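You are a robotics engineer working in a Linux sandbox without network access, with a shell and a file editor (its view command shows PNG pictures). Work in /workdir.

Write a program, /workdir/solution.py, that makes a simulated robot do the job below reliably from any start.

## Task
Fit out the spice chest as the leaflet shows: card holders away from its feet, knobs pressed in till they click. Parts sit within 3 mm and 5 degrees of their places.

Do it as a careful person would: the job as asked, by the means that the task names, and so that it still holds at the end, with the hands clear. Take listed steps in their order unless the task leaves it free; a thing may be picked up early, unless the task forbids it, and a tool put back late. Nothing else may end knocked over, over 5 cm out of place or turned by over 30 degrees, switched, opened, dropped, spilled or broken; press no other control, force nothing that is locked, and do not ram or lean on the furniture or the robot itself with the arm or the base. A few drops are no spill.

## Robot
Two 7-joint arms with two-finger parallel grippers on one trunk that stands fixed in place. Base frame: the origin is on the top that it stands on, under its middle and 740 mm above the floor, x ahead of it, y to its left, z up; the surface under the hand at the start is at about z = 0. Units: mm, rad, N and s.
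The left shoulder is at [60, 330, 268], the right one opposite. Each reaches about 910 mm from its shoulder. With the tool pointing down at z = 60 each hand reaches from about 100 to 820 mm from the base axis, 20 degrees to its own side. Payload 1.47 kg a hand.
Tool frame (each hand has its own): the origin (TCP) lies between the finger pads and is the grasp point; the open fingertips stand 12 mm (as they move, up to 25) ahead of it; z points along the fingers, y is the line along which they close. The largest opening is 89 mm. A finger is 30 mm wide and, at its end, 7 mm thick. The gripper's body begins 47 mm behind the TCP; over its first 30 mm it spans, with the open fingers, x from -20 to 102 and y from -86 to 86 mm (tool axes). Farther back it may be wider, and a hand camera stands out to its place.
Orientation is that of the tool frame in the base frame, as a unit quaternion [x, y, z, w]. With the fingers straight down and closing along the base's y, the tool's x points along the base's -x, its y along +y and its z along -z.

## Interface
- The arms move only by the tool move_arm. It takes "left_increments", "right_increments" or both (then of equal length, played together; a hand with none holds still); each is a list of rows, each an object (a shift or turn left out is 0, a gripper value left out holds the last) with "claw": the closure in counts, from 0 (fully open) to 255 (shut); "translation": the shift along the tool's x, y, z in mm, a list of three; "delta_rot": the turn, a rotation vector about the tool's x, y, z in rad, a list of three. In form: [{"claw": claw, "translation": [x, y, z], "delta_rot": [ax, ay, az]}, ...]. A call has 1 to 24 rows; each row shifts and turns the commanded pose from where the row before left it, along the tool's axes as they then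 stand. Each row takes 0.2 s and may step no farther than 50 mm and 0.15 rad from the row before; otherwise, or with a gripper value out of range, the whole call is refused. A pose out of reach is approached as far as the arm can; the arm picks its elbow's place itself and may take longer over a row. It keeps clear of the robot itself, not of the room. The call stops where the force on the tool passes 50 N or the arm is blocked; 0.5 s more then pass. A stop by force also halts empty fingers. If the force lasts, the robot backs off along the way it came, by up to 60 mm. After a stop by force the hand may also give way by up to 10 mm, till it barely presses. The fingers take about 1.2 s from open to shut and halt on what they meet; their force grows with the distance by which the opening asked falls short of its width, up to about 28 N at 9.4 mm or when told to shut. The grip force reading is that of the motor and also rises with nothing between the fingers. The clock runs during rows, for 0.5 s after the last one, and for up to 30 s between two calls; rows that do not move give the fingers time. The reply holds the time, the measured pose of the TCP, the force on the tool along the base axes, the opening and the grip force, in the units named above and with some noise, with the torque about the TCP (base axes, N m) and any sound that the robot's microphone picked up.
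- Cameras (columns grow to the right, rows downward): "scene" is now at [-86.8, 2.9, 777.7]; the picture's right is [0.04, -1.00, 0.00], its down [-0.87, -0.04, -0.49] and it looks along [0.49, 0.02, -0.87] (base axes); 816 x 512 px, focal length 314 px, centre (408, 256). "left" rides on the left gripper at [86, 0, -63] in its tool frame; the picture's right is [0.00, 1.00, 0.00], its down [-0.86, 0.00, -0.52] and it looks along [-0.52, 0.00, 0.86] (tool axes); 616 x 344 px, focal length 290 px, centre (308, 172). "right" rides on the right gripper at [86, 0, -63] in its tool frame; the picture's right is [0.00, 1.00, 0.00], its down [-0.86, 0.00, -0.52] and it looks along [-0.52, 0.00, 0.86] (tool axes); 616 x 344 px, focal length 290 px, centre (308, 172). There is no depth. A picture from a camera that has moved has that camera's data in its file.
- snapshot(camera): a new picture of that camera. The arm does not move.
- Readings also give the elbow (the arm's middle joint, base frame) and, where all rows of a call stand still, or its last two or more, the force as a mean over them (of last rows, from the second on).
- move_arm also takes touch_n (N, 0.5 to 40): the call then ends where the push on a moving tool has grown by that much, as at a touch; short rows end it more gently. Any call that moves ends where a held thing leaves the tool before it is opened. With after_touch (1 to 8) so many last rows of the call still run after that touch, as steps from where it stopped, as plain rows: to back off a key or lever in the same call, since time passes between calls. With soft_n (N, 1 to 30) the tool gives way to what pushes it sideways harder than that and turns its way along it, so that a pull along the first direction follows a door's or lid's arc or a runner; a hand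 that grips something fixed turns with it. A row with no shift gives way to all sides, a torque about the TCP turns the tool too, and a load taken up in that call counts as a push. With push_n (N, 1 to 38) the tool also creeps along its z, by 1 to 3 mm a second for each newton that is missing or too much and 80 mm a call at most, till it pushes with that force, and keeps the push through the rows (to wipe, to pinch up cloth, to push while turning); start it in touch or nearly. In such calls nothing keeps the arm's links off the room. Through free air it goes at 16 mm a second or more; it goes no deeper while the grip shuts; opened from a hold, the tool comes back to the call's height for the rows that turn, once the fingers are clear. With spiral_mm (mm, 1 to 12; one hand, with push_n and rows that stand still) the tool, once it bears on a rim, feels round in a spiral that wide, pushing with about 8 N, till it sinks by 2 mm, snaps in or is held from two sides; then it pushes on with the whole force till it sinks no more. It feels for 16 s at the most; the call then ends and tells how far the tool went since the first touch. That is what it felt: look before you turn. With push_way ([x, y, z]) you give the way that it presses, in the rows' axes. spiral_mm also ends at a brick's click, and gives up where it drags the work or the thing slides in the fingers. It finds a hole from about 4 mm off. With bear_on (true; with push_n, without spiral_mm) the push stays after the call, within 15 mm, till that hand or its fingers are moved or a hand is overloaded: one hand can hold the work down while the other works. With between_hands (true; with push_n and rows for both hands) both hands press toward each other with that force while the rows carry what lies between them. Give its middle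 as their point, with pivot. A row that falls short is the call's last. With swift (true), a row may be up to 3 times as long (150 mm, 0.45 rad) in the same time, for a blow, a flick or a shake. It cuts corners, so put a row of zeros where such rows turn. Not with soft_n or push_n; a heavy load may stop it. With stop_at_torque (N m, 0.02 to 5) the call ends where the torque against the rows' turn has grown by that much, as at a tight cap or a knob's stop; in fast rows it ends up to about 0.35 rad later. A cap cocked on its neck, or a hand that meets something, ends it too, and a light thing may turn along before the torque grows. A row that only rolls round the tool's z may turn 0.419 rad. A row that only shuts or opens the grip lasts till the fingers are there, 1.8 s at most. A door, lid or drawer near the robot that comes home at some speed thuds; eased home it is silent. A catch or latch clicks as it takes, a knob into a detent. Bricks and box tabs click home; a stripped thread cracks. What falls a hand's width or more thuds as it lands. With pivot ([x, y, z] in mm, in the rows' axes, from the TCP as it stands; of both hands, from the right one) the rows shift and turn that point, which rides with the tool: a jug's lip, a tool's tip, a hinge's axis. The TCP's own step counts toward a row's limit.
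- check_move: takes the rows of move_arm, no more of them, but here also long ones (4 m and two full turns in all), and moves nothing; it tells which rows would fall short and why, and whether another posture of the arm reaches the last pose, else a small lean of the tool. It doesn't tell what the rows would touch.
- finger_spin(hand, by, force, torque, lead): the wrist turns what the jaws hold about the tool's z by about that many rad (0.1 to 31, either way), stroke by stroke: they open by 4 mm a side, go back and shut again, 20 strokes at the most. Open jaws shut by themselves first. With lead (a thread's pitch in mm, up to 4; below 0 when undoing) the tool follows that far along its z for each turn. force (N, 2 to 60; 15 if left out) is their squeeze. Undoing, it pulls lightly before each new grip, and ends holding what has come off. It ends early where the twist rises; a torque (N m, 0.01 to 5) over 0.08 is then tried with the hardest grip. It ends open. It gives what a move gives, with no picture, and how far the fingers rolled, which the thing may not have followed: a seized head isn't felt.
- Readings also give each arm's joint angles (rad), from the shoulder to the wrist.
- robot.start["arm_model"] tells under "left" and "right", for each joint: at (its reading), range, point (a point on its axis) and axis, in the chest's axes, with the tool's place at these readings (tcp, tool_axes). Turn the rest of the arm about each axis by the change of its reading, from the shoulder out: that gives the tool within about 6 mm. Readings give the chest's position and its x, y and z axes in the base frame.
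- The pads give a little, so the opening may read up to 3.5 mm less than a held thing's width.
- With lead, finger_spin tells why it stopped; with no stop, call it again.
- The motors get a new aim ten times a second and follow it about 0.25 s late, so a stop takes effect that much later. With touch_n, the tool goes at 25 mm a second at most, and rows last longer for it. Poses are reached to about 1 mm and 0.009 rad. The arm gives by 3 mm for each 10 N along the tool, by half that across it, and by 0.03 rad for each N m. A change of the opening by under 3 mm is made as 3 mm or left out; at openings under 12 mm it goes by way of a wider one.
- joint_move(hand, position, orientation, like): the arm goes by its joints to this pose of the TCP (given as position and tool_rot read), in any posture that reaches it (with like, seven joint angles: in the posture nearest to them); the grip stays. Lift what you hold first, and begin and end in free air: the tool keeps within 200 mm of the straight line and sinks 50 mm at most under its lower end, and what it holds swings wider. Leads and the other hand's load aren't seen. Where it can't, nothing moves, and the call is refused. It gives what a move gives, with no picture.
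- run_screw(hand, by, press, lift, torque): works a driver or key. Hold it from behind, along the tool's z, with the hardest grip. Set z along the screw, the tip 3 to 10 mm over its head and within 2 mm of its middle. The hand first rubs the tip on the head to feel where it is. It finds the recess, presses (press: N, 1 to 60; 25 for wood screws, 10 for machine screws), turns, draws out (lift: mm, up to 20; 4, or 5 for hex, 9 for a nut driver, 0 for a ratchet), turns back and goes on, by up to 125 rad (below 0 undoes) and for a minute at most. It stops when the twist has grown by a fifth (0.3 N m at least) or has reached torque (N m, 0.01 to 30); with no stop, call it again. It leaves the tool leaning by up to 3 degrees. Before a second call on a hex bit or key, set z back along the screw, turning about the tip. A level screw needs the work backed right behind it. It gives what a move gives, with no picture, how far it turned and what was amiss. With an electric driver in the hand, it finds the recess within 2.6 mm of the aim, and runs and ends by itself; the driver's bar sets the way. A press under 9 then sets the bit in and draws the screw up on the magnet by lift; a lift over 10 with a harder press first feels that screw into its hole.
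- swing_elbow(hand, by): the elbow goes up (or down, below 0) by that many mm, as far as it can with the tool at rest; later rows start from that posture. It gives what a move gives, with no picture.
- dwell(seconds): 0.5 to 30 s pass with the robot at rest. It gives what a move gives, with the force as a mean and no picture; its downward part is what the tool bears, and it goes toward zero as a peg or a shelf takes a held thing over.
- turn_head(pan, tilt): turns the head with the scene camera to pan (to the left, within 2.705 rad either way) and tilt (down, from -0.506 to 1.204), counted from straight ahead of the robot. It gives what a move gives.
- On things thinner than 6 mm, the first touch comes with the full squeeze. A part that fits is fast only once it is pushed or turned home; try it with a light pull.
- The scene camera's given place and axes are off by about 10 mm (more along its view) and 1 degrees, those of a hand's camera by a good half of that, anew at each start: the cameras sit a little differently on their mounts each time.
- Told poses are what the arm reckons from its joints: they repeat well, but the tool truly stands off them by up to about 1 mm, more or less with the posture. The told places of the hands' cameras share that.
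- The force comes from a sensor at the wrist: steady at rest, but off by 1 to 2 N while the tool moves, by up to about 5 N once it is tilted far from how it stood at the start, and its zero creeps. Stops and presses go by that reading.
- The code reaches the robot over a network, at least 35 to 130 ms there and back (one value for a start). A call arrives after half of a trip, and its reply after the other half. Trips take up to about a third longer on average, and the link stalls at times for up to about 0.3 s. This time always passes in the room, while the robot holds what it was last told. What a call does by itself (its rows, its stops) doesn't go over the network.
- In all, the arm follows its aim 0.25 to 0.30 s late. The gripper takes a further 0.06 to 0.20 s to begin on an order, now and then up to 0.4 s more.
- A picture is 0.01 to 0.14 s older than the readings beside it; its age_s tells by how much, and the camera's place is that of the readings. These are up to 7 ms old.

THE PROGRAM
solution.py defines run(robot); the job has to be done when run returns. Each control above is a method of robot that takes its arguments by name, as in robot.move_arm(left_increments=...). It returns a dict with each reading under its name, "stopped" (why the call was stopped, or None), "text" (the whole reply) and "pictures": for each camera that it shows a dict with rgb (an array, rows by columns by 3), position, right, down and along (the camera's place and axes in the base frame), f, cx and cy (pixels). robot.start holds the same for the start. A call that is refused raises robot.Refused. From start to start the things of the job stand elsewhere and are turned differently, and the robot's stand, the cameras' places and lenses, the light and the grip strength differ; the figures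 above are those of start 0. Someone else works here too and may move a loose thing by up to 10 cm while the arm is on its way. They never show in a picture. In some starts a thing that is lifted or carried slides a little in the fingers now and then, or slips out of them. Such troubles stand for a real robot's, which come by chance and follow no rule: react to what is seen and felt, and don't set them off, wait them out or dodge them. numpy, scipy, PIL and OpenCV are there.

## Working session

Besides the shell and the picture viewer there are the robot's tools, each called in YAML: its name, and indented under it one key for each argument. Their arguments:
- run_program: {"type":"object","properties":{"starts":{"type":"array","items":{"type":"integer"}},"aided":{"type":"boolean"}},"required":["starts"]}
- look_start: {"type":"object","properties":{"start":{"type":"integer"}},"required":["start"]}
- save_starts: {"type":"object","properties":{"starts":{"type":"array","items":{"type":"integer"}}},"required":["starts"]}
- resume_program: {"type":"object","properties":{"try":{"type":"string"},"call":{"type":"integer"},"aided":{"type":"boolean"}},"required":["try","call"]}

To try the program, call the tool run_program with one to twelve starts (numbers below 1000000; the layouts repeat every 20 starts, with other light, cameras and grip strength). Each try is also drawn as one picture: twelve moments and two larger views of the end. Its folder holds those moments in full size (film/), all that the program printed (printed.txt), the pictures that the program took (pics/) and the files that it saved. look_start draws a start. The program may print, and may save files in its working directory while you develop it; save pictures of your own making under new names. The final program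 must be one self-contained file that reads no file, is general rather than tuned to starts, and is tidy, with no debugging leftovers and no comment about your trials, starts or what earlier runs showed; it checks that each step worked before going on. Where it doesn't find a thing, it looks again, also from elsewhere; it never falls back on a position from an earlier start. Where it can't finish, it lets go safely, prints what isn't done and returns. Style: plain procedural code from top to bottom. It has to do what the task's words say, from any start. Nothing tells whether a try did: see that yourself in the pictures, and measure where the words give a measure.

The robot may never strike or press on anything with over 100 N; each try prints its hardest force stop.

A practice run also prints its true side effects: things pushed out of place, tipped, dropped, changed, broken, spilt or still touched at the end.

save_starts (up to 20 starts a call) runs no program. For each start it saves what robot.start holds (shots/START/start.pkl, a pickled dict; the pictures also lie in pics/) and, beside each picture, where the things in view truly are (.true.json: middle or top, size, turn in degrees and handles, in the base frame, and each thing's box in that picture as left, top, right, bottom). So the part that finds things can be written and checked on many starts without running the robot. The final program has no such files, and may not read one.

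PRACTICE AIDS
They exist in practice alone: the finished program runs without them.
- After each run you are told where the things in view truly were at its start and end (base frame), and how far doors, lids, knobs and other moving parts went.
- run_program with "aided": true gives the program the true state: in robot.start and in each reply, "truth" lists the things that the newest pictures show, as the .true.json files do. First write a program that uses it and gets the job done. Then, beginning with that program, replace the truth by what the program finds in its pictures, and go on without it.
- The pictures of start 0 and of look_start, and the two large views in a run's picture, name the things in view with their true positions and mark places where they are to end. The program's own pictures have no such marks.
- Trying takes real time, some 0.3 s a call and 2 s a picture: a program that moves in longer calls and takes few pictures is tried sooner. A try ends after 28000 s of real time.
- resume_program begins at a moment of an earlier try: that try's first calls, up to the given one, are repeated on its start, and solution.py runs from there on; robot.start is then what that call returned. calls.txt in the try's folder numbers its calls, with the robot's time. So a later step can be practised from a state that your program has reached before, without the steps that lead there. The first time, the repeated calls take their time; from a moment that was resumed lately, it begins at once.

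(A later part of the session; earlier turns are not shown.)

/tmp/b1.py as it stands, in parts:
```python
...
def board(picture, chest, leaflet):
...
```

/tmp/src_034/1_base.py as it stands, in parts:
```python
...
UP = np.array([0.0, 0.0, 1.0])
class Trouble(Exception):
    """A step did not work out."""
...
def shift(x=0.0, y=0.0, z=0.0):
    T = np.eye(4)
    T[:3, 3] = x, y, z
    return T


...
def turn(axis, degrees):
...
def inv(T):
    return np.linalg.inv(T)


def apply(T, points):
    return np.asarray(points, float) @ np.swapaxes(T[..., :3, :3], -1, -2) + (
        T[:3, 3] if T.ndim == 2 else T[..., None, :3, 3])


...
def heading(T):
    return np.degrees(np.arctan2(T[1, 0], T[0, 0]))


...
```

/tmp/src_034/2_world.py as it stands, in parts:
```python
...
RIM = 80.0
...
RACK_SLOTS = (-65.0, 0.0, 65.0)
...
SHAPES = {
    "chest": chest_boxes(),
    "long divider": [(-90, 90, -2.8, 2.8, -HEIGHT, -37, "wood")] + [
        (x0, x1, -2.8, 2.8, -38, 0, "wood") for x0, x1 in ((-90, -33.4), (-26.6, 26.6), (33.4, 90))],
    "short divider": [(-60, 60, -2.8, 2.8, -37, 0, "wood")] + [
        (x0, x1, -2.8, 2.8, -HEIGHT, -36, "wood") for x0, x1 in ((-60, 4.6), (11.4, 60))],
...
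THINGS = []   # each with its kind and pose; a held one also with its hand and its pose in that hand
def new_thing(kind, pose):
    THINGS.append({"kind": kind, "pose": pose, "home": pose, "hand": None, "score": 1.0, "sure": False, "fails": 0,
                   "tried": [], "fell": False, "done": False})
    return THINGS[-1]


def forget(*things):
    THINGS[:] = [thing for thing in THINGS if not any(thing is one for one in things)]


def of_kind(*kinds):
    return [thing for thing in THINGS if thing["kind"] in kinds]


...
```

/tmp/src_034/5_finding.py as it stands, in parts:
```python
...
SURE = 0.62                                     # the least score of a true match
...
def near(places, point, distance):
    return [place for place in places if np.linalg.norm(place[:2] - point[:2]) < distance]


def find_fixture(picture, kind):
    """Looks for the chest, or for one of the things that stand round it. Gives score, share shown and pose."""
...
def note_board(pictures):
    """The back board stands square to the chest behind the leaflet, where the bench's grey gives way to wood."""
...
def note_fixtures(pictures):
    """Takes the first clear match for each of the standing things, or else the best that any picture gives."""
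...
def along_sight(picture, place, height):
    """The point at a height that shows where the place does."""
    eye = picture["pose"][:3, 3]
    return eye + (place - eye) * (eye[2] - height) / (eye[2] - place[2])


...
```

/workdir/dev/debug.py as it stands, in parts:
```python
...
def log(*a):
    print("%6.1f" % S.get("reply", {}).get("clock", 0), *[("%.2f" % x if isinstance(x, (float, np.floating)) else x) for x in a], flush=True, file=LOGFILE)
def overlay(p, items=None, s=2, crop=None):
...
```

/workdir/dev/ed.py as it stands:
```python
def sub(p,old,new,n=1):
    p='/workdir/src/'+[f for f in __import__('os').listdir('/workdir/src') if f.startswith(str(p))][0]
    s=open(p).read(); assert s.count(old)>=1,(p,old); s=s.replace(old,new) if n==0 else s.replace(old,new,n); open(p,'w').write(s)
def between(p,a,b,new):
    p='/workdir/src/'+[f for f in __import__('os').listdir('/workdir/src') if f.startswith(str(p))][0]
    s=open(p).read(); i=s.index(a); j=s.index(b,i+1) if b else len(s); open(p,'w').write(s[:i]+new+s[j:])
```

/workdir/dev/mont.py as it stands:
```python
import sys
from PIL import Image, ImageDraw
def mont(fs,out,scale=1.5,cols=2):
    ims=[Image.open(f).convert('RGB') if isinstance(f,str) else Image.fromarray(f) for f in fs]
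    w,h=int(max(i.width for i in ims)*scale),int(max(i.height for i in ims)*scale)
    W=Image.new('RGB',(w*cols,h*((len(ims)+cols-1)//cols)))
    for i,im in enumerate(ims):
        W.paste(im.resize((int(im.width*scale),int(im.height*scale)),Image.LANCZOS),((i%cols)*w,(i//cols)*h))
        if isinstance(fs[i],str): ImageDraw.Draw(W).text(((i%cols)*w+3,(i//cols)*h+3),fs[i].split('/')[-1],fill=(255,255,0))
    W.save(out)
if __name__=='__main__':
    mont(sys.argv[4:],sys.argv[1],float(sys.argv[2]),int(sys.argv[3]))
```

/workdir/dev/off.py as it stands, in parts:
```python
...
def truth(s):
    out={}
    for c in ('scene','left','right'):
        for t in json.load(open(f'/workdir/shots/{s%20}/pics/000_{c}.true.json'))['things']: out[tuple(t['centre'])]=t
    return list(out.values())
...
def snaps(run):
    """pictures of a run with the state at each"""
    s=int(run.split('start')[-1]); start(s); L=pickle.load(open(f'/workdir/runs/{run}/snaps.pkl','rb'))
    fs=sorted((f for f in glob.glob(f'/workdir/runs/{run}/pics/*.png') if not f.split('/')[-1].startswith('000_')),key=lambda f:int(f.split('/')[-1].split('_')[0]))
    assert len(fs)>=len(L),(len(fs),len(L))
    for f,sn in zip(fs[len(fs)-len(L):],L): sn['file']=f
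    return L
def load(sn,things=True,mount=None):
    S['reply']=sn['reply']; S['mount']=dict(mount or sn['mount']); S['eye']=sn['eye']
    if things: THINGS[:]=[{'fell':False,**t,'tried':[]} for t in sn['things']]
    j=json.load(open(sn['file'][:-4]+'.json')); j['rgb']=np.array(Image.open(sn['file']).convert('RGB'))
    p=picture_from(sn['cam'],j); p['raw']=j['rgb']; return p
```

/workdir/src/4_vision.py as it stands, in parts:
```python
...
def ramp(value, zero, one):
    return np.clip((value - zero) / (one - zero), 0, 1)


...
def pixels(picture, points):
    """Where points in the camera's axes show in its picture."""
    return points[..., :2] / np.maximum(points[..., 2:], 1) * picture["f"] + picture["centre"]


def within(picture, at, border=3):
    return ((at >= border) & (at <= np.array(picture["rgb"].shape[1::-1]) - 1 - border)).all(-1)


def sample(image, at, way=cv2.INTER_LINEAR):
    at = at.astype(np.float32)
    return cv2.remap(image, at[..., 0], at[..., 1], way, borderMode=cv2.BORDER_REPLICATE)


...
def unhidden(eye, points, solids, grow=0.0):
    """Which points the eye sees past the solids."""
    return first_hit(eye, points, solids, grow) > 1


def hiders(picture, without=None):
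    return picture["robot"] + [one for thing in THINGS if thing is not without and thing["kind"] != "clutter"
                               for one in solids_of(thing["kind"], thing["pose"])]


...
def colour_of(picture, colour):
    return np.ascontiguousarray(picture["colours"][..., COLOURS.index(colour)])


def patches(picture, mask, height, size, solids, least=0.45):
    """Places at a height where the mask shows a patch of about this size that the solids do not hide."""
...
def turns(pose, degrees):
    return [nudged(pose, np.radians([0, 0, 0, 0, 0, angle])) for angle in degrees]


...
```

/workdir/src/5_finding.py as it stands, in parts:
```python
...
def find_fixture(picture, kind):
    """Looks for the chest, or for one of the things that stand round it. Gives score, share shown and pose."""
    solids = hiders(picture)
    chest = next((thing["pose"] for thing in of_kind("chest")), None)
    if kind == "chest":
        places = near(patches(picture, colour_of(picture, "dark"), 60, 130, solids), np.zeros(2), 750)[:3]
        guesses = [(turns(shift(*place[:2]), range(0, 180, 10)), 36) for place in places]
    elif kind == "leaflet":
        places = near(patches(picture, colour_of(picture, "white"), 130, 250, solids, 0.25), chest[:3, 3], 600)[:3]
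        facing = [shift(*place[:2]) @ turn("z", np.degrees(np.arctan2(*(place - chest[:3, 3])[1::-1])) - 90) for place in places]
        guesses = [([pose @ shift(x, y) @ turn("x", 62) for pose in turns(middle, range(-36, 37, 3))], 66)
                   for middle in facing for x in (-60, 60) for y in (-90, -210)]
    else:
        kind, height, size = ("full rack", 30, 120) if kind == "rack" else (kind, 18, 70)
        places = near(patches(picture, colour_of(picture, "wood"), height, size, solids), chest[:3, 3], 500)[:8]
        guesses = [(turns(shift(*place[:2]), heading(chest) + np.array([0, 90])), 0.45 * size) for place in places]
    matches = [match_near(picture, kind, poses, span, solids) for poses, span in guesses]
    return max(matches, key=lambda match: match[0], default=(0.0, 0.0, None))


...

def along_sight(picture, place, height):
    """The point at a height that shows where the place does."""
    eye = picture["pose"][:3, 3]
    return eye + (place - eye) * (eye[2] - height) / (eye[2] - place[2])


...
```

```bash
cd /workdir; awk '$1>1362' runs/043_start216/log.txt | grep -v -e "   press" -e "   touch" -e "chest" -e "peck" -e "view failed" -e "posture off" -e room | cut -c1-175 | head -90; grep -h "board" runs/043*/log.txt | awk '{printf "%s %s | ", $3,$4} NR%2==0{print ""}'
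```

```text
1362.1 TROUBLE the short divider does not go in
1376.2    put down at 0.07
1389.9 inspect short divider -> short divider 0.95 [134.5  14.2  80. ] [-0.  0.  1.] 180
1389.9 PLAN short divider right True 1.75 [134.5  14.2  80. ] [-0.  0.  1.] -> [430.07  40.2   80.  ] [-0.  0.  1.] lean 30 width 6.00
1400.1    before grip short divider 0.90 0.87 [-2.35  0.12  0.05] 0.10
1405.4    gripped 5.90 [ 0.66 -0.25 -0.04]
1433.0    held short divider 0.66 0.61 [-3.42 -0.02 -1.57] [-0.01 -0.08  0.04]
1486.0    held short divider 0.67 0.63 [-7.34 -0.2   1.42] [0.03 0.86 0.14]
1538.4    held short divider 0.68 0.63 [-7.44 -0.12  1.12] [0.01 0.87 0.11]
1594.0    held short divider 0.68 0.61 [-7.76  0.04  1.71] [0.04 0.83 0.12]
1649.4    held short divider 0.67 0.60 [-8.2   0.4   1.03] [-0.01  1.09  0.32]
1684.1 TROUBLE the short divider does not go in
1718.5    put down at 11.71
1734.0 inspect short divider -> short divider 0.96 [133.43  79.55  80.  ] [-0. -0.  1.] -180
1734.0 PLAN short divider right True 1.75 [133.43  79.55  80.  ] [-0. -0.  1.] -> [430.07  40.2   80.  ] [-0.  0.  1.] lean 30 width 6.00
1739.3    before grip short divider 0.80 0.73 [-2.24 -0.2   0.02] 0.18
1744.7    gripped 5.90 [ 0.71 -0.16 -0.11]
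1771.0    held short divider 0.68 0.58 [ 2.24 -0.15 -0.8 ] [ 0.17 -0.16  0.07]
1824.3    held short divider 0.68 0.60 [ 2.62 -0.35 -1.13] [ 0.06 -0.03 -0.03]
1879.0    held short divider 0.67 0.61 [ 2.68 -0.01 -1.02] [0.31 0.09 0.01]
1932.8    held short divider 0.68 0.56 [ 3.31 -1.63  0.49] [ 1.39 -1.05  0.5 ]
1984.6    held short divider 0.68 0.58 [ 3.03 -0.6  -0.24] [ 0.93 -0.93  1.26]
2012.2 TROUBLE the short divider does not go in
2045.2    put down at 20.23
2060.7 inspect short divider -> short divider 0.90 [130.52  15.18  74.  ] [0. 0. 1.] 0
2060.7 PLAN short divider right True 3.76 [130.52  15.18  74.  ] [0. 0. 1.] -> [430.07  40.2   80.  ] [-0.  0.  1.] lean 0 width 6.00
2067.2    before grip short divider 0.74 0.98 [3.93 5.43 0.1 ] 0.61
2070.3 TROUBLE the fingers did not get hold of the short divider
2084.0 inspect short divider -> short divider 0.91 [121.89  15.33  74.  ] [0. 0. 1.] 0
2084.0 PLAN short divider right True 4.00 [121.89  15.33  74.  ] [0. 0. 1.] -> [430.07  40.2   80.  ] [-0.  0.  1.] lean 15 width 6.00
2090.1    before grip short divider 0.63 0.89 [-0.17 -1.51  0.08] 4.48
2096.2    gripped 7.00 [0.49 0.94 0.36]
2123.5    held short divider 0.76 0.67 [14.39  0.02 -7.84] [ 0.01 -2.79 -0.1 ]
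2130.4    seated [ 0.9 -1.9  0.8] 5.90 short 32.93
2144.9 DONE short divider
2183.5 inspect deep drawer -> deep drawer 0.91 [ 532.73 -157.13   74.  ] [ 0. -0.  1.] 60
2183.5 PLAN deep drawer right True 0.25 [ 532.73 -157.13   74.  ] [ 0. -0.  1.] -> [340.05  14.27  80.  ] [-0. -0.  1.] lean 0 width 53.00
2192.0    before grip deep drawer 0.85 1.00 [0.55 0.09 0.17] 0.16
2197.7    gripped 0.00 [1.17 0.06 0.26]
2199.8 TROUBLE the fingers did not get hold of the deep drawer
2207.5    gone deep drawer 0.19 1.00 [ 532.73 -157.13   74.  ]
2207.5    part? deep drawer 0.80 [ 586.25 -226.88   37.  ] [ 577.67 -223.68   74.  ] [ 0. -0.  1.]
2207.5    part? deep drawer 0.83 [856.25 234.38  37.  ] [843.23 227.83  74.  ] [ 0. -0.  1.]
2241.0 inspect deep drawer -> deep drawer 0.88 [680.42 -71.19  74.  ] [-0. -0.  1.] 161
2241.0 PLAN deep drawer right True 0.25 [680.42 -71.19  74.  ] [-0. -0.  1.] -> [340.05  14.27  80.  ] [-0. -0.  1.] lean 0 width 53.00
2247.3    before grip deep drawer 0.88 1.00 [-0.3  -0.01  0.6 ] 0.19
2253.3    gripped 52.60 [ 0.88 -0.08  0.24]
2260.9    held deep drawer 0.65 0.87 [0.7  0.08 0.6 ] [-0.14  0.31 -0.01]
2269.0    seated [ 1.   0.  -0.2] 52.60 short 19.14
2283.8 DONE deep drawer
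2293.3 inspect deep drawer -> deep drawer 0.92 [ 577.6  -222.07   74.  ] [-0. -0.  1.] 61
2293.3 PLAN deep drawer right True 0.25 [ 577.6  -222.07   74.  ] [-0. -0.  1.] -> [400.05  14.22  80.  ] [-0. -0.  1.] lean 0 width 53.00
2303.1    before grip deep drawer 0.82 1.00 [ 0.14 -0.29 -0.1 ] 0.12
2309.0    gripped 52.60 [1.18 0.12 0.2 ]
2313.9    held deep drawer 0.63 0.81 [ 0.01  0.05 -0.85] [-0.04  0.23 -0.04]
2322.0    seated [ 0.9  0.8 -0.2] 52.60 short 20.40
2336.4 DONE deep drawer
2346.4 inspect shallow drawer -> shallow drawer 0.87 [537.1  169.26  74.  ] [-0. -0.  1.] -12
2350.2 inspect shallow drawer -> shallow drawer 0.89 [649.62  59.79  74.  ] [0. 0. 1.] -163
2353.6 inspect shallow drawer -> shallow drawer 0.89 [562.18  34.18  74.  ] [ 0. -0.  1.] 15
2360.6    part? deep drawer 0.84 [856.25 234.38  37.  ] [843.26 227.85  74.  ] [0. 0. 1.]
2407.0 inspect deep drawer -> deep drawer 0.44 [557.68  50.04  74.  ] [-0.  0.  1.] 16
2412.2 inspect deep drawer -> shallow drawer 0.80 [562.38  34.15  74.  ] [-0. -0.  1.] 16
2473.2    refused [-0.19 -0.49 -0.26  1.75 -0.1   1.63 -0.15] [ 0.19  0.6  -0.78  0.96  0.09  0.67 -0.36]
2498.1 doubtful deep drawer 0.00
2498.1 STOPPED no deep drawer could be brought into its place
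51.51 397.06 | 60.38 421.90 | 
55.31 420.44 | 51.45 429.51 | 
16.03 418.97 | 18.62 416.71 | 
51.25 416.01 | 52.85 427.30 | 
49.89 424.40 | 51.99 426.20 | 
36.21 429.30 | 34.89 420.23 | 
40.38 401.47 | 51.67 426.78 | 
30.84 415.13 | 43.80 428.68 | 
10.19 356.45 | 13.53 418.32 | 
53.60 416.85 | 54.60 426.09 | 
12.30 432.40 | 13.13 352.50 | 
48.22 415.45 | 56.09 426.48 | 
```

```bash
cd /workdir; cat > /tmp/a.py <<'E'
exec(open('/workdir/dev/off.py').read())
L=snaps('043_start216')
sc=[i for i,sn in enumerate(L) if sn['cam']=='scene'][:5]; print(sc)
m=L[sc[4]]['mount']
pics=[load(L[i],mount=m) for i in (sc[3],sc[1],sc[2])]
load(L[sc[4]])
ims=[]
for p in pics[:2]:
    im=p['raw'].copy()
    for y,c in ((352,(255,0,0)),(418,(0,255,0))):
        pts=apply(of_kind('chest')[0]['pose'],[(x,y,0) for x in range(-700,701,20)])
        for q in pixels(p,apply(inv(p['pose']),pts)): cv2.circle(im,tuple(np.round(q).astype(int).tolist()),1,c,-1)
    col=np.dstack([colour_of(p,'wood'),colour_of(p,'grey'),colour_of(p,'white')])*255
    ims.append(np.hstack([im,col.astype(np.uint8)]))
Image.fromarray(np.vstack(ims)).save('/workdir/pics/a.png')
E
python3 /tmp/a.py
```

```text
[0, 1, 2, 11, 14]
```

View /workdir/pics/a.png

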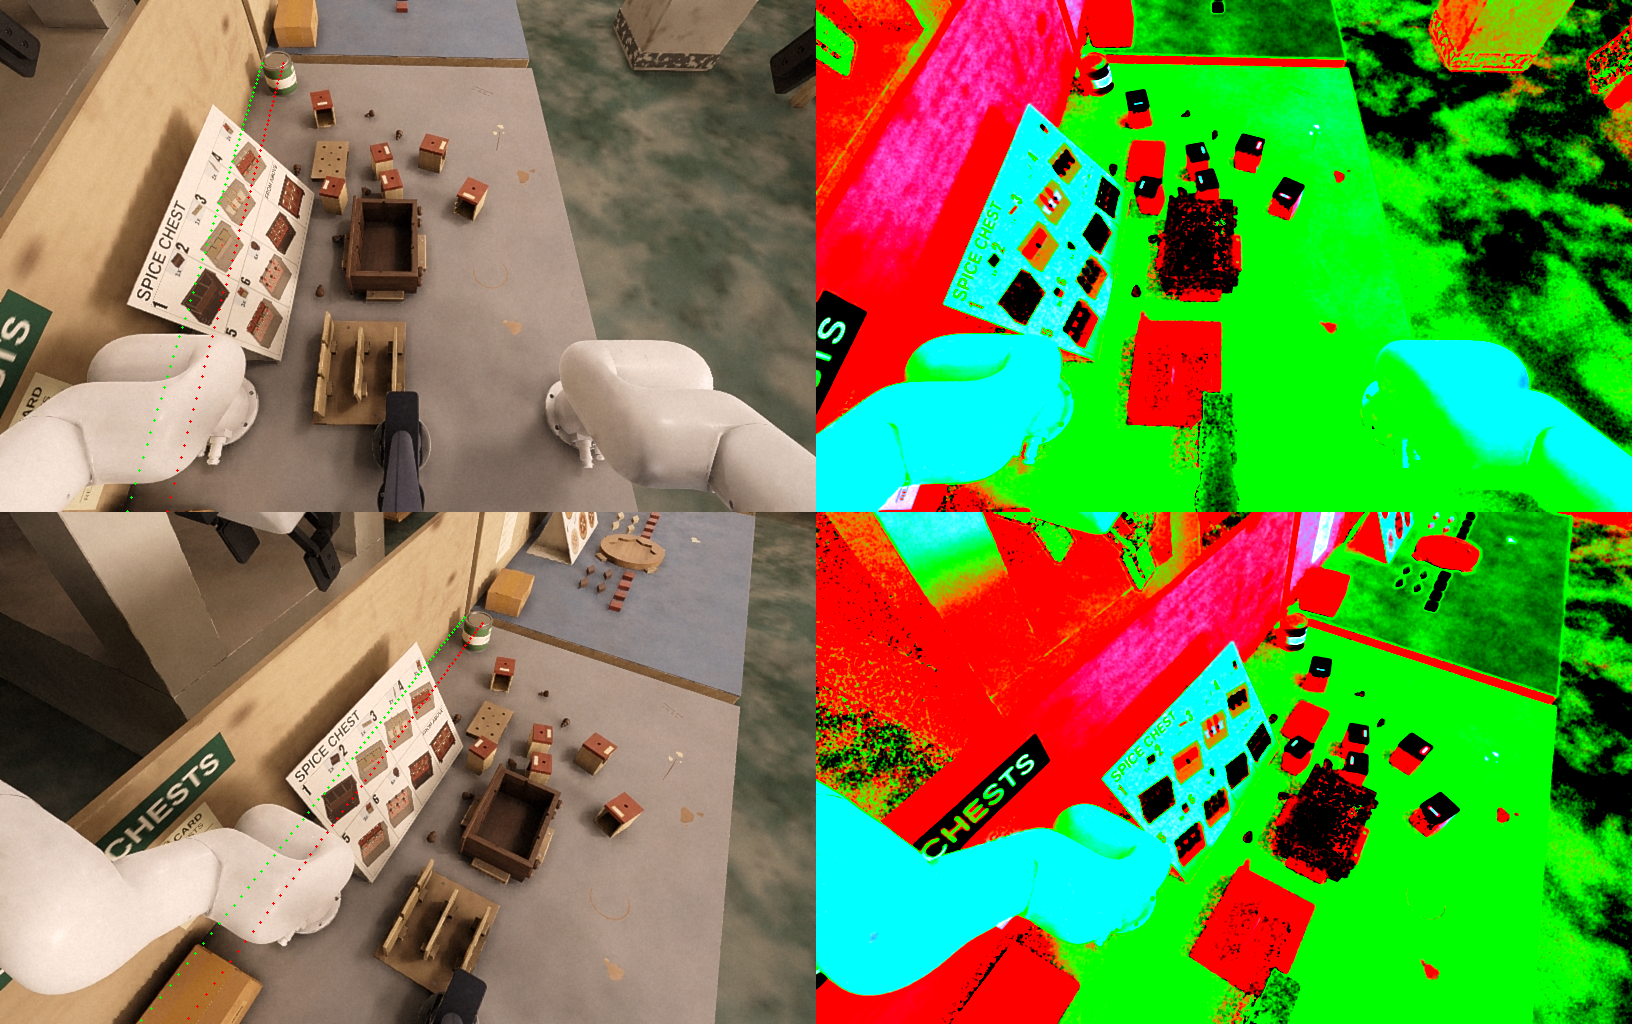

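```bash
cd /workdir; cat > /tmp/a.py <<'E'
exec(open('/workdir/dev/off.py').read())
runs=sorted(r.split('/')[-1] for r in glob.glob('/workdir/runs/043*')+glob.glob('/workdir/runs/031*')+glob.glob('/workdir/runs/033*') if not r.endswith('start43'))
out=[]
for run in runs:
    L=snaps(run)
    sc=[i for i,sn in enumerate(L) if sn['cam']=='scene'][:5]
    for cal in (0,1):
        m=L[sc[4]]['mount'] if cal else L[0]['mount']
        pics=[load(L[i],mount=m) for i in (sc[3*cal],sc[1],sc[2])]
        load(L[sc[4] if cal else sc[2]+1]); forget(*of_kind('back board'))
        chest, leaflet = of_kind("chest")[0]["pose"], of_kind("leaflet")[0]["pose"]
        frame = turns(chest, [90 * round((heading(leaflet) - heading(chest)) / 90)])[0]
        ahead = apply(inv(frame), leaflet[:3, 3])[1] + np.arange(120, 400, 4)
        grid = apply(frame, np.dstack(np.meshgrid(np.arange(-700, 701, 20), ahead, [0])))
        rows, steps, tops = range(6, len(ahead) - 20), 0, 0
        for picture in pics:
            at = pixels(picture, apply(inv(picture["pose"]), grid))
            shows = within(picture, at) & unhidden(picture["pose"][:3, 3], grid.reshape(-1, 3), hiders(picture)).reshape(at.shape[:2])
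            bench, wood = (sample(colour_of(picture, colour), at) * shows for colour in ("grey", "wood"))
            steps += np.array([(bench[k - 6:k].mean(0) * wood[k:k + 6].mean(0) * wood[k:k + 20].mean(0)).sum() for k in rows])
            g=grid+405*UP
            at = pixels(picture, apply(inv(picture["pose"]), g))
            shows = within(picture, at) & unhidden(picture["pose"][:3, 3], g.reshape(-1, 3), hiders(picture)).reshape(at.shape[:2])
            wood=sample(colour_of(picture,'wood'),at)*shows; val=sample(np.log(picture['rgb'].mean(2)+10),at)
            tops += np.array([(wood[k-6:k].mean(0)*shows[k+10]*ramp(np.abs(val[k-2:k+3].mean(0)-val[k+6:k+11].mean(0)),0.1,0.4)).sum() for k in rows])
        y=ahead[list(rows)]
        out.append((run,cal,y,steps,tops))
        def pk(v):
            i=v.argmax(); far=np.abs(y-y[i])>30
            return '%3d %5.1f (%.2f)'%(y[i],v[i],v[far].max()/v[i])
        print(run,cal,round(heading(frame)),'|',pk(steps),'|',pk(tops),'|',pk(steps*tops),'|',pk(steps+tops),flush=True)
pickle.dump(out,open('/tmp/board.pkl','wb'))
E
python3 /tmp/a.py
```

```text
031_start102 0 0 | 435  14.8 (0.54) | 431  47.3 (0.23) | 435 680.2 (0.02) | 435  60.7 (0.15)
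031_start102 1 0 | 422  13.7 (0.71) | 414  46.0 (0.24) | 418 510.0 (0.03) | 414  55.5 (0.23)
031_start103 0 1 | 412  20.7 (0.53) | 404  58.5 (0.55) | 412 1064.7 (0.21) | 408  73.7 (0.50)
031_start103 1 0 | 422  17.7 (0.57) | 410  58.6 (0.54) | 422 906.0 (0.25) | 414  72.8 (0.50)
031_start106 0 -89 | 414  55.8 (0.25) | 398 113.2 (0.18) | 406 4219.2 (0.05) | 398 145.1 (0.31)
031_start106 1 -90 | 426  66.8 (0.23) | 418 119.5 (0.13) | 422 7489.6 (0.02) | 422 181.8 (0.14)
031_start107 0 0 | 436  17.3 (0.43) | 420  62.3 (0.33) | 436 875.7 (0.06) | 432  71.8 (0.28)
031_start107 1 0 | 421  12.7 (0.84) | 409  61.9 (0.41) | 417 717.7 (0.07) | 413  72.0 (0.35)
031_start110 0 0 | 405  14.5 (0.66) | 393  60.0 (0.40) | 405 655.4 (0.07) | 397  66.9 (0.31)
031_start110 1 0 | 423  13.6 (0.64) | 407  60.0 (0.30) | 419 562.8 (0.08) | 407  64.5 (0.35)
031_start111 0 0 | 421  19.9 (0.58) | 409  69.9 (0.33) | 417 1088.7 (0.07) | 413  80.4 (0.30)
031_start111 1 0 | 419  18.3 (0.62) | 411  69.5 (0.39) | 419 1112.8 (0.07) | 415  83.2 (0.26)
031_start113 0 -136 | 424  64.6 (0.24) | 412 137.4 (0.49) | 424 8733.3 (0.04) | 424 199.8 (0.28)
031_start113 1 -135 | 428  55.5 (0.28) | 424 135.1 (0.36) | 424 7220.9 (0.05) | 424 188.6 (0.30)
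031_start114 0 -136 | 417  47.8 (0.21) | 397 133.5 (0.37) | 413 5334.5 (0.15) | 405 165.8 (0.45)
031_start114 1 -135 | 421  58.1 (0.16) | 405 147.8 (0.60) | 421 8462.8 (0.07) | 421 203.8 (0.35)
031_start115 0 -136 | 420  49.3 (0.14) | 396 129.1 (0.36) | 412 4965.6 (0.07) | 408 154.1 (0.43)
031_start115 1 -135 | 427  57.8 (0.10) | 415 134.1 (0.38) | 427 7286.0 (0.05) | 423 184.4 (0.27)
031_start116 0 -1 | 418   9.1 (0.80) | 402  75.9 (0.50) | 414 625.0 (0.13) | 410  82.6 (0.43)
031_start116 1 0 | 422  14.1 (0.66) | 410  77.1 (0.46) | 418 918.9 (0.06) | 414  86.4 (0.33)
031_start117 0 -90 | 413   8.6 (0.61) | 469  11.2 (0.69) | 413  63.1 (0.60) | 413  15.9 (0.91)
031_start117 1 0 | 417  22.3 (0.51) | 409  40.3 (0.72) | 417 811.4 (0.05) | 413  58.8 (0.42)
031_start119 0 -136 | 410  65.4 (0.26) | 406 137.9 (0.62) | 406 8773.7 (0.15) | 406 201.5 (0.50)
031_start119 1 -135 | 422  62.4 (0.25) | 426 123.3 (0.60) | 426 7691.4 (0.17) | 426 185.7 (0.49)
033_start40 0 -135 | 426  55.2 (0.33) | 422  84.3 (0.42) | 422 4601.1 (0.03) | 422 138.9 (0.28)
033_start40 1 -135 | 426  58.7 (0.34) | 414  78.4 (0.40) | 426 4430.6 (0.05) | 426 134.2 (0.37)
033_start41 0 -135 | 418  36.2 (0.22) | 394 123.9 (0.35) | 406 2853.4 (0.12) | 398 140.4 (0.46)
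033_start41 1 -135 | 425  57.1 (0.11) | 405 122.5 (0.60) | 425 6517.3 (0.04) | 425 171.2 (0.46)
033_start44 0 -135 | 414  58.7 (0.14) | 390 162.6 (0.26) | 410 6525.3 (0.17) | 402 182.1 (0.56)
033_start44 1 -135 | 429  52.6 (0.20) | 417 162.8 (0.30) | 425 8214.3 (0.08) | 425 211.3 (0.38)
033_start48 0 -135 | 411  53.7 (0.34) | 403 130.9 (0.40) | 407 6726.4 (0.08) | 407 181.3 (0.58)
033_start48 1 -135 | 426  53.1 (0.36) | 418 127.4 (0.18) | 426 6702.3 (0.06) | 426 179.3 (0.43)
033_start49 0 -135 | 409  42.8 (0.11) | 385 136.3 (0.40) | 401 3826.5 (0.05) | 397 152.9 (0.39)
033_start49 1 -135 | 428  43.9 (0.16) | 412 139.7 (0.47) | 424 5551.4 (0.02) | 424 175.5 (0.28)
033_start50 0 0 | 413  18.3 (0.55) | 389  54.0 (0.65) | 413 614.4 (0.48) | 389  60.3 (0.81)
033_start50 1 0 | 415  19.0 (0.54) | 411  57.6 (0.50) | 415 1003.6 (0.21) | 411  73.6 (0.43)
033_start52 0 -137 | 427  43.1 (0.21) | 407 117.3 (0.59) | 423 3584.7 (0.17) | 415 135.1 (0.73)
033_start52 1 -135 | 429  49.6 (0.15) | 421 148.0 (0.30) | 425 6975.5 (0.06) | 425 192.9 (0.34)
033_start53 0 -138 | 419  45.4 (0.13) | 399 109.9 (0.52) | 411 3515.5 (0.08) | 407 136.1 (0.60)
033_start53 1 -135 | 426  60.1 (0.07) | 414 145.8 (0.19) | 422 8002.3 (0.02) | 422 196.7 (0.25)
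033_start55 0 -137 | 408  53.5 (0.26) | 384 161.6 (0.31) | 400 5876.8 (0.18) | 384 182.6 (0.52)
033_start55 1 -135 | 424  63.2 (0.20) | 404 163.1 (0.60) | 420 9720.9 (0.07) | 420 219.3 (0.34)
043_start200 0 -136 | 401  51.5 (0.09) | 381 112.7 (0.40) | 393 4021.4 (0.07) | 393 135.4 (0.50)
043_start200 1 -135 | 421  60.4 (0.07) | 401 129.0 (0.73) | 421 7535.1 (0.03) | 421 185.2 (0.32)
043_start201 0 -136 | 424  55.3 (0.46) | 436  74.8 (0.78) | 424 3847.3 (0.02) | 424 124.9 (0.21)
043_start201 1 -135 | 429  51.5 (0.49) | 425  73.5 (0.35) | 425 3706.8 (0.04) | 425 123.9 (0.25)
043_start203 0 0 | 422  16.0 (0.75) | 434  85.6 (0.42) | 426 1212.6 (0.29) | 434  97.9 (0.46)
043_start203 1 0 | 416  18.6 (0.62) | 412  90.6 (0.50) | 416 1666.9 (0.17) | 416 108.1 (0.36)
043_start204 0 -135 | 416  51.3 (0.51) | 396 136.8 (0.37) | 408 4954.0 (0.22) | 400 160.3 (0.47)
043_start204 1 -135 | 427  52.9 (0.53) | 419 137.5 (0.26) | 427 7017.6 (0.14) | 423 188.3 (0.37)
043_start205 0 -136 | 424  49.9 (0.08) | 408 108.2 (0.38) | 416 4103.2 (0.05) | 416 138.5 (0.40)
043_start205 1 -135 | 426  52.0 (0.06) | 406 116.2 (0.52) | 426 5334.9 (0.04) | 422 156.7 (0.32)
043_start206 0 -91 | 429  36.2 (0.50) | 445 121.8 (0.20) | 433 3625.1 (0.03) | 441 144.3 (0.26)
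043_start206 1 -90 | 420  34.9 (0.46) | 416 118.6 (0.20) | 420 4065.8 (0.08) | 416 152.5 (0.17)
043_start208 0 -136 | 401  40.4 (0.23) | 385 150.6 (0.35) | 397 4360.9 (0.09) | 385 164.8 (0.45)
043_start208 1 -135 | 426  51.7 (0.21) | 414 157.4 (0.38) | 426 7701.2 (0.04) | 422 202.2 (0.29)
043_start209 0 -135 | 419  30.8 (0.20) | 399 123.2 (0.30) | 411 3113.9 (0.10) | 403 139.9 (0.37)
043_start209 1 -135 | 428  43.8 (0.12) | 416 134.6 (0.39) | 424 5226.5 (0.05) | 424 167.8 (0.33)
043_start210 0 0 | 360  10.2 (0.92) | 392  86.1 (0.48) | 412 494.4 (0.30) | 392  87.6 (0.55)
043_start210 1 0 | 422  13.5 (0.70) | 414  83.9 (0.29) | 422 998.3 (0.07) | 414  94.0 (0.26)
043_start212 0 -135 | 416  53.6 (0.17) | 392 161.5 (0.44) | 412 6277.3 (0.07) | 404 182.6 (0.35)
043_start212 1 -135 | 426  54.6 (0.14) | 406 157.1 (0.60) | 422 7935.9 (0.05) | 422 205.2 (0.35)
043_start216 0 0 | 440  12.3 (0.61) | 420  60.6 (0.22) | 428 609.2 (0.09) | 424  68.9 (0.26)
043_start216 1 0 | 356  13.1 (0.91) | 408  54.7 (0.34) | 416 612.9 (0.09) | 412  63.8 (0.26)
043_start218 0 -136 | 415  48.2 (0.41) | 399 129.7 (0.30) | 411 4907.4 (0.10) | 407 155.8 (0.41)
043_start218 1 -135 | 426  56.1 (0.36) | 418 127.7 (0.22) | 426 6849.0 (0.07) | 422 179.0 (0.30)
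```

```bash
cd /workdir; cat > /tmp/e.py <<'E'
exec(open('/workdir/dev/ed.py').read())
between(5,"def note_board(pictures):","def note_fixtures(",'''def note_board(pictures):
    """The back board stands square to the chest behind the leaflet.

    At its foot the bench's grey gives way to wood, and along its top the wood ends.
    """
    chest, leaflet = of_kind("chest")[0]["pose"], of_kind("leaflet")[0]["pose"]
    frame = turns(chest, [90 * round((heading(leaflet) - heading(chest)) / 90)])[0]
    ahead = apply(inv(frame), leaflet[:3, 3])[1] + np.arange(120, 400, 4)
    rows, steps = range(6, len(ahead) - 20), np.zeros((2, len(ahead)))
    for picture, height in itertools.product(pictures, SHAPES["back board"][0][4:6]):
        grid = apply(frame, np.dstack(np.meshgrid(np.arange(-700, 701, 20), ahead, [height])))
        at = pixels(picture, apply(inv(picture["pose"]), grid))
        shows = within(picture, at) & unhidden(picture["pose"][:3, 3], grid.reshape(-1, 3), hiders(picture)).reshape(at.shape[:2])
        bench, wood = (sample(colour_of(picture, colour), at) * shows for colour in ("grey", "wood"))
        light = sample(np.log(picture["rgb"].mean(2) + 10), at)
        for k in rows:
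            if height:
                edge = ramp(np.abs(light[k - 2:k + 3].mean(0) - light[k + 6:k + 11].mean(0)), 0.1, 0.4)
                steps[1, k] += (wood[k - 6:k].mean(0) * shows[k + 10] * edge).sum()
            else:
                steps[0, k] += (bench[k - 6:k].mean(0) * wood[k:k + 6].mean(0) * wood[k:k + 20].mean(0)).sum()
    log("board", steps.prod(0).max(), ahead[steps.prod(0).argmax()]) #D
    new_thing("back board", frame @ shift(y=ahead[steps.prod(0).argmax()]))


''')
E
python3 /tmp/e.py; grep -e fixture -e board runs/031_start117/log.txt; grep -h "fixture leaflet" runs/043*/log.txt runs/031*/log.txt runs/033*/log.txt | awk '{print $4}' | sort -n | awk '{printf "%s ",$1} NR==40{exit}'
```

```text
  13.9 fixture chest 0.84 1.00 (array([422.07,  23.34,   0.  ]), np.float64(0.2))
  13.9 fixture leaflet 0.62 1.00 (array([595.66, -85.82,  -0.  ]), np.float64(-88.4))
  13.9 fixture leaflet 0.62 1.00 (array([595.66, -85.82,  -0.  ]), np.float64(-88.4))
  13.9 fixture leaflet 0.62 1.00 (array([595.66, -85.82,  -0.  ]), np.float64(-88.4))
  13.9 fixture rack 0.77 0.94 (array([152.95,  66.55,   0.  ]), np.float64(-0.4))
  13.9 fixture block 0.79 0.72 (array([702.41, 182.97,   0.  ]), np.float64(0.1))
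  13.9 board 8.57 397.15
 103.3 fixture leaflet 0.59 0.94 (array([389.51, 254.15,   0.  ]), np.float64(7.4))
 103.3 fixture leaflet 0.59 0.94 (array([389.51, 254.15,   0.  ]), np.float64(7.4))
 103.3 fixture leaflet 0.59 0.94 (array([389.51, 254.15,   0.  ]), np.float64(7.4))
 103.3 fixture rack 0.79 0.89 (array([135.59,  81.19,   0.  ]), np.float64(-0.5))
 103.3 fixture block 0.90 1.00 (array([675.82, 193.19,  -0.  ]), np.float64(-0.0))
 103.3 board 22.34 417.36
0.51 0.54 0.57 0.57 0.58 0.58 0.58 0.58 0.59 0.59 0.59 0.59 0.59 0.60 0.60 0.60 0.60 0.60 0.60 0.61 0.61 0.61 0.61 0.62 0.62 0.62 0.62 0.62 0.62 0.62 0.62 0.62 0.62 0.62 0.62 0.62 0.62 0.62 0.63 0.63 
```

```bash
cd /workdir; cat > /tmp/a.py <<'E'
exec(open('/workdir/dev/off.py').read())
L=snaps('031_start117')
pics=[load(sn) for sn in L[:3]]
load(L[3])
ims=[overlay(p,of_kind('leaflet','chest'),s=1) for p in pics[:2]]
Image.fromarray(np.vstack([np.hstack(ims),np.hstack([np.dstack([colour_of(p,'white')*255]*3).astype(np.uint8) for p in pics[:2]])])).save('/workdir/pics/a.png')
E
python3 /tmp/a.py
```

```text
(no output)
```

View /workdir/pics/a.png

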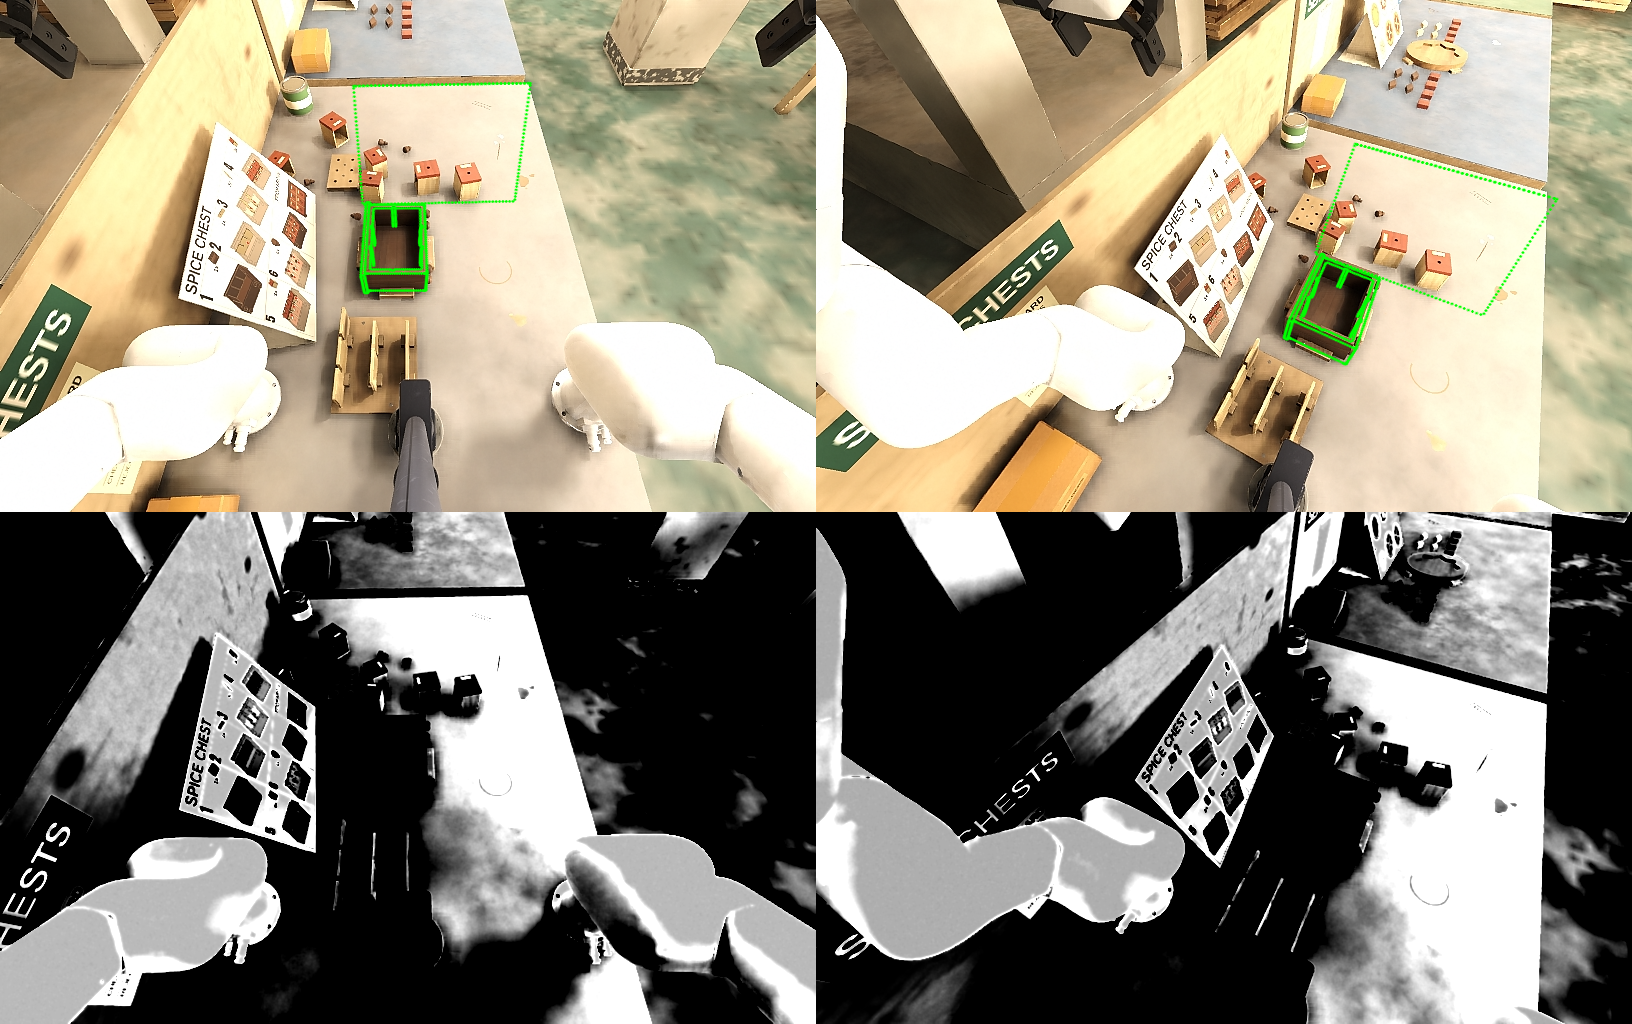

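```bash
cd /workdir; cat > /tmp/e.py <<'E'
exec(open('/workdir/dev/ed.py').read())
between(5,"def note_board(pictures):","def along_sight(",'''def board_signs(picture, frame, ahead):
    """How clearly the back board's foot, and its top, show at each distance ahead in a frame.

    At its foot the bench's grey gives way to wood, and along its top the wood ends.
    """
    signs = np.zeros((2, len(ahead)))
    for top, height in enumerate(SHAPES["back board"][0][4:6]):
        grid = apply(frame, np.dstack(np.meshgrid(np.arange(-700, 701, 20), ahead, [height])))
        at = pixels(picture, apply(inv(picture["pose"]), grid))
        shows = within(picture, at) & unhidden(picture["pose"][:3, 3], grid.reshape(-1, 3), hiders(picture)).reshape(at.shape[:2])
        bench, wood = (sample(colour_of(picture, colour), at) * shows for colour in ("grey", "wood"))
        light = sample(np.log(picture["rgb"].mean(2) + 10), at)
        for k in range(6, len(ahead) - 20):
            if top:
                edge = ramp(np.abs(light[k - 2:k + 3].mean(0) - light[k + 6:k + 11].mean(0)), 0.1, 0.4)
                signs[top, k] = (wood[k - 6:k].mean(0) * shows[k + 10] * edge).sum()
            else:
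                signs[top, k] = (bench[k - 6:k].mean(0) * wood[k:k + 6].mean(0) * wood[k:k + 20].mean(0)).sum()
    return signs


def note_board(pictures):
    """The back board stands square to the chest, on one of its four sides."""
    frames, ahead = turns(of_kind("chest")[0]["pose"], range(0, 360, 90)), np.arange(280, 640, 4)
    signs = np.array([sum(board_signs(picture, frame, ahead) for picture in pictures).prod(0) for frame in frames])
    side, k = np.unravel_index(signs.argmax(), signs.shape)
    log("board", signs.max(1), ahead[k]) #D
    new_thing("back board", frames[side] @ shift(y=ahead[k]))


def note_fixtures(pictures):
    """Takes the first clear match for each of the standing things, or else the best that any picture gives."""
    for kind in ("chest", "leaflet", "rack", "block"):
        if kind == "leaflet":
            note_board(pictures)
        if not of_kind(kind):
            best = (0.0, 0.0, None)
            for picture in pictures:
                if best[0] < SURE + 0.1:
                    best = max(best, find_fixture(picture, kind), key=lambda match: match[0])
                    log("fixture", kind, best[0], best[1], None if best[2] is None else (best[2][:3, 3], round(heading(best[2]), 1))) #D
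            if best[0] < SURE - 0.15:
                raise Trouble(f"no {kind} is in sight")
            new_thing(kind, best[2])
    for y in RACK_SLOTS:
        new_thing("short divider", of_kind("rack")[0]["pose"] @ shift(0, y, RIM))


''')
between(5,'''        places = near(patches(picture, colour_of(picture, "white")''','''    else:
        kind, height''','''        board = of_kind("back board")[0]["pose"]
        guesses = [([pose @ turn("x", 62) for pose in turns(board @ shift(x, y), range(-12, 13, 3))], 36)
                   for x in range(-210, 211, 70) for y in (-180, -250)]
''')
E
python3 /tmp/e.py; cat > dev/fx2.py <<'E'
exec(open('/workdir/dev/off.py').read())
import io
runs=sorted(r.split('/')[-1] for r in glob.glob('/workdir/runs/043*')+glob.glob('/workdir/runs/031*')+glob.glob('/workdir/runs/033*') if not r.endswith('start43'))
runs=runs[int(sys.argv[1])::2]
LOG=[]
def log(*a): LOG.append(a)
for run in runs:
    L=snaps(run); s=int(run.split('start')[-1])
    tr=[t for t in truth(s) if t['name']=='leaflet']
    sc=[i for i,sn in enumerate(L) if sn['cam']=='scene'][:5]
    line=run
    for cal in (0,1):
        m=L[sc[4]]['mount'] if cal else L[0]['mount']
        pics=[load(L[i],mount=m) for i in (sc[3*cal],sc[1],sc[2])]
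        load(L[sc[4] if cal else sc[2]+1]); old=of_kind('leaflet')[0]['pose']; THINGS[:]=of_kind('chest'); LOG.clear(); t0=time.time()
        note_fixtures(pics)
        b=[a for a in LOG if a[0]=='board'][0]; sg=np.sort(b[1])[::-1]
        P=of_kind('leaflet')[0]['pose']; B=of_kind('back board')[0]['pose']
        e=lambda P:(B[:3,:3].T@(apply(P,[0,148.5,0])-tr[0]['centre']))[:2].round() if tr else None
        line+=f" | {b[2]} {sg[0]:.0f}/{sg[1]:.0f} leaf {[a for a in LOG if a[1] is 'leaflet' or (isinstance(a[1],str) and a[1]=='leaflet')][-1][2]:.2f} {e(P)} {heading(inv(B)@P):.0f} old {e(old)} {time.time()-t0:.0f}s"
    print(line,flush=True)
E
(timeout 570 python3 -W ignore dev/fx2.py 0 > /tmp/d1.txt 2>&1 &  timeout 570 python3 -W ignore dev/fx2.py 1 > /tmp/d2.txt 2>&1; wait); cat /tmp/d1.txt /tmp/d2.txt | sort | cut -c1-200
```

```text
031_start102 | 436 814/114 leaf 0.62 [39. -1.] 2 old [39. -1.] 13s | 420 660/84 leaf 0.67 [ 19. -10.] 2 old [  6. -12.] 13s
031_start103 | 412 1128/300 leaf 0.60 [  3. -17.] -1 old [-13. -18.] 12s | 420 1000/297 leaf 0.61 [ 13. -12.] -1 old [ 14. -12.] 11s
031_start106 | 404 5224/105 leaf 0.71 [-22. -17.] -2 old [-22. -17.] 12s | 424 9955/102 leaf 0.71 [ 1. -5.] -1 old [ 1. -5.] 12s
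031_start107 | 436 978/120 leaf 0.62 [30. 12.] -1 old [30. 12.] 12s | 420 920/123 leaf 0.62 [ 5. -9.] -2 old [ 16. -10.] 12s
031_start110 | 404 833/46 leaf 0.63 [ -2. -43.] 1 old [ -2. -44.] 13s | 420 788/61 leaf 0.67 [ 15. -16.] -0 old [ 15. -16.] 12s
031_start111 | 416 1248/145 leaf 0.65 [ 16. -14.] 3 old [ 15. -14.] 12s | 416 1313/152 leaf 0.60 [ 16. -13.] 2 old [ 15. -11.] 12s
031_start113 | 424 10116/205 leaf 0.71 None 7 old None 11s | 424 8301/202 leaf 0.73 None 7 old None 5s
031_start114 | 412 6516/81 leaf 0.69 None 6 old None 11s | 424 9997/92 leaf 0.69 None 6 old None 10s
031_start115 | 412 6900/46 leaf 0.71 None 4 old None 12s | 424 9631/50 leaf 0.71 None 3 old None 11s
031_start116 | 412 889/81 leaf 0.66 [  0. -24.] -3 old [ 11. -24.] 12s | 420 1172/92 leaf 0.67 [ 12. -11.] -2 old [ 15. -11.] 12s
031_start117 | 428 597/85 leaf 0.59 [ 29. -19.] 7 old [ 291. -421.] 11s | 416 883/115 leaf 0.59 [  7. -13.] 7 old [  8. -13.] 12s
031_start119 | 408 10070/141 leaf 0.69 None 1 old None 10s | 424 8648/185 leaf 0.71 None -0 old None 11s
033_start40 | 424 5656/301 leaf 0.71 None -2 old None 11s | 424 5428/263 leaf 0.71 None -2 old None 11s
033_start41 | 404 4724/56 leaf 0.70 None -1 old None 11s | 424 8844/42 leaf 0.72 None -1 old None 6s
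033_start44 | 408 8007/67 leaf 0.67 None -3 old None 9s | 424 10002/121 leaf 0.71 None -3 old None 9s
033_start48 | 408 8043/169 leaf 0.73 None -0 old None 10s | 428 7622/177 leaf 0.73 None -1 old None 5s
033_start49 | 404 5078/49 leaf 0.73 None -1 old None 8s | 424 7273/65 leaf 0.72 None -1 old None 8s
033_start50 | 416 745/144 leaf 0.65 [  2. -11.] -1 old [  2. -11.] 11s | 416 1193/183 leaf 0.62 [ 14. -15.] -1 old [ 14. -16.] 10s
033_start52 | 424 4432/33 leaf 0.75 None 3 old None 5s | 428 8743/116 leaf 0.77 None 0 old None 7s
033_start53 | 408 4512/22 leaf 0.68 None 9 old None 10s | 424 9901/42 leaf 0.74 None 7 old None 5s
033_start55 | 400 7273/49 leaf 0.69 None 3 old None 10s | 424 11520/53 leaf 0.76 None 2 old None 5s
043_start200 | 392 5031/16 leaf 0.71 None -2 old None 11s | 424 9247/37 leaf 0.74 None -2 old None 6s
043_start201 | 424 4645/267 leaf 0.69 None -1 old None 10s | 428 4521/253 leaf 0.72 None -1 old None 5s
043_start203 | 552 1460/565 leaf 0.54 [34. 50.] 0 old [ 23. -31.] 9s | 416 1987/478 leaf 0.67 [ 17. -11.] -1 old [ 17. -10.] 10s
043_start204 | 408 6340/353 leaf 0.72 None -2 old None 11s | 424 8535/358 leaf 0.74 None -3 old None 5s
043_start205 | 416 4821/31 leaf 0.71 None -4 old None 11s | 424 6255/46 leaf 0.71 None -4 old None 11s
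043_start206 | 432 6173/347 leaf 0.60 [-19.  30.] -0 old [-19.  30.] 11s | 420 7244/291 leaf 0.71 [ -2. -10.] -0 old [ -2. -10.] 10s
043_start208 | 396 5898/49 leaf 0.69 None -0 old None 10s | 424 9568/65 leaf 0.72 None -0 old None 8s
043_start209 | 408 4745/76 leaf 0.74 None 1 old None 5s | 424 7239/73 leaf 0.73 None -2 old None 7s
043_start210 | 512 911/132 leaf 0.50 [60. 56.] -4 old [ 19. -26.] 11s | 420 1266/126 leaf 0.65 [ 18. -14.] -0 old [ 18. -13.] 12s
043_start212 | 412 7753/51 leaf 0.69 None 1 old None 11s | 424 9948/74 leaf 0.73 None 1 old None 6s
043_start216 | 428 707/103 leaf 0.66 [34.  3.] -1 old [31.  3.] 11s | 416 805/81 leaf 0.63 [ 15. -13.] -2 old [ 14. -13.] 12s
043_start218 | 412 6252/184 leaf 0.74 None -2 old None 6s | 424 8422/188 leaf 0.74 None -3 old None 5s
```

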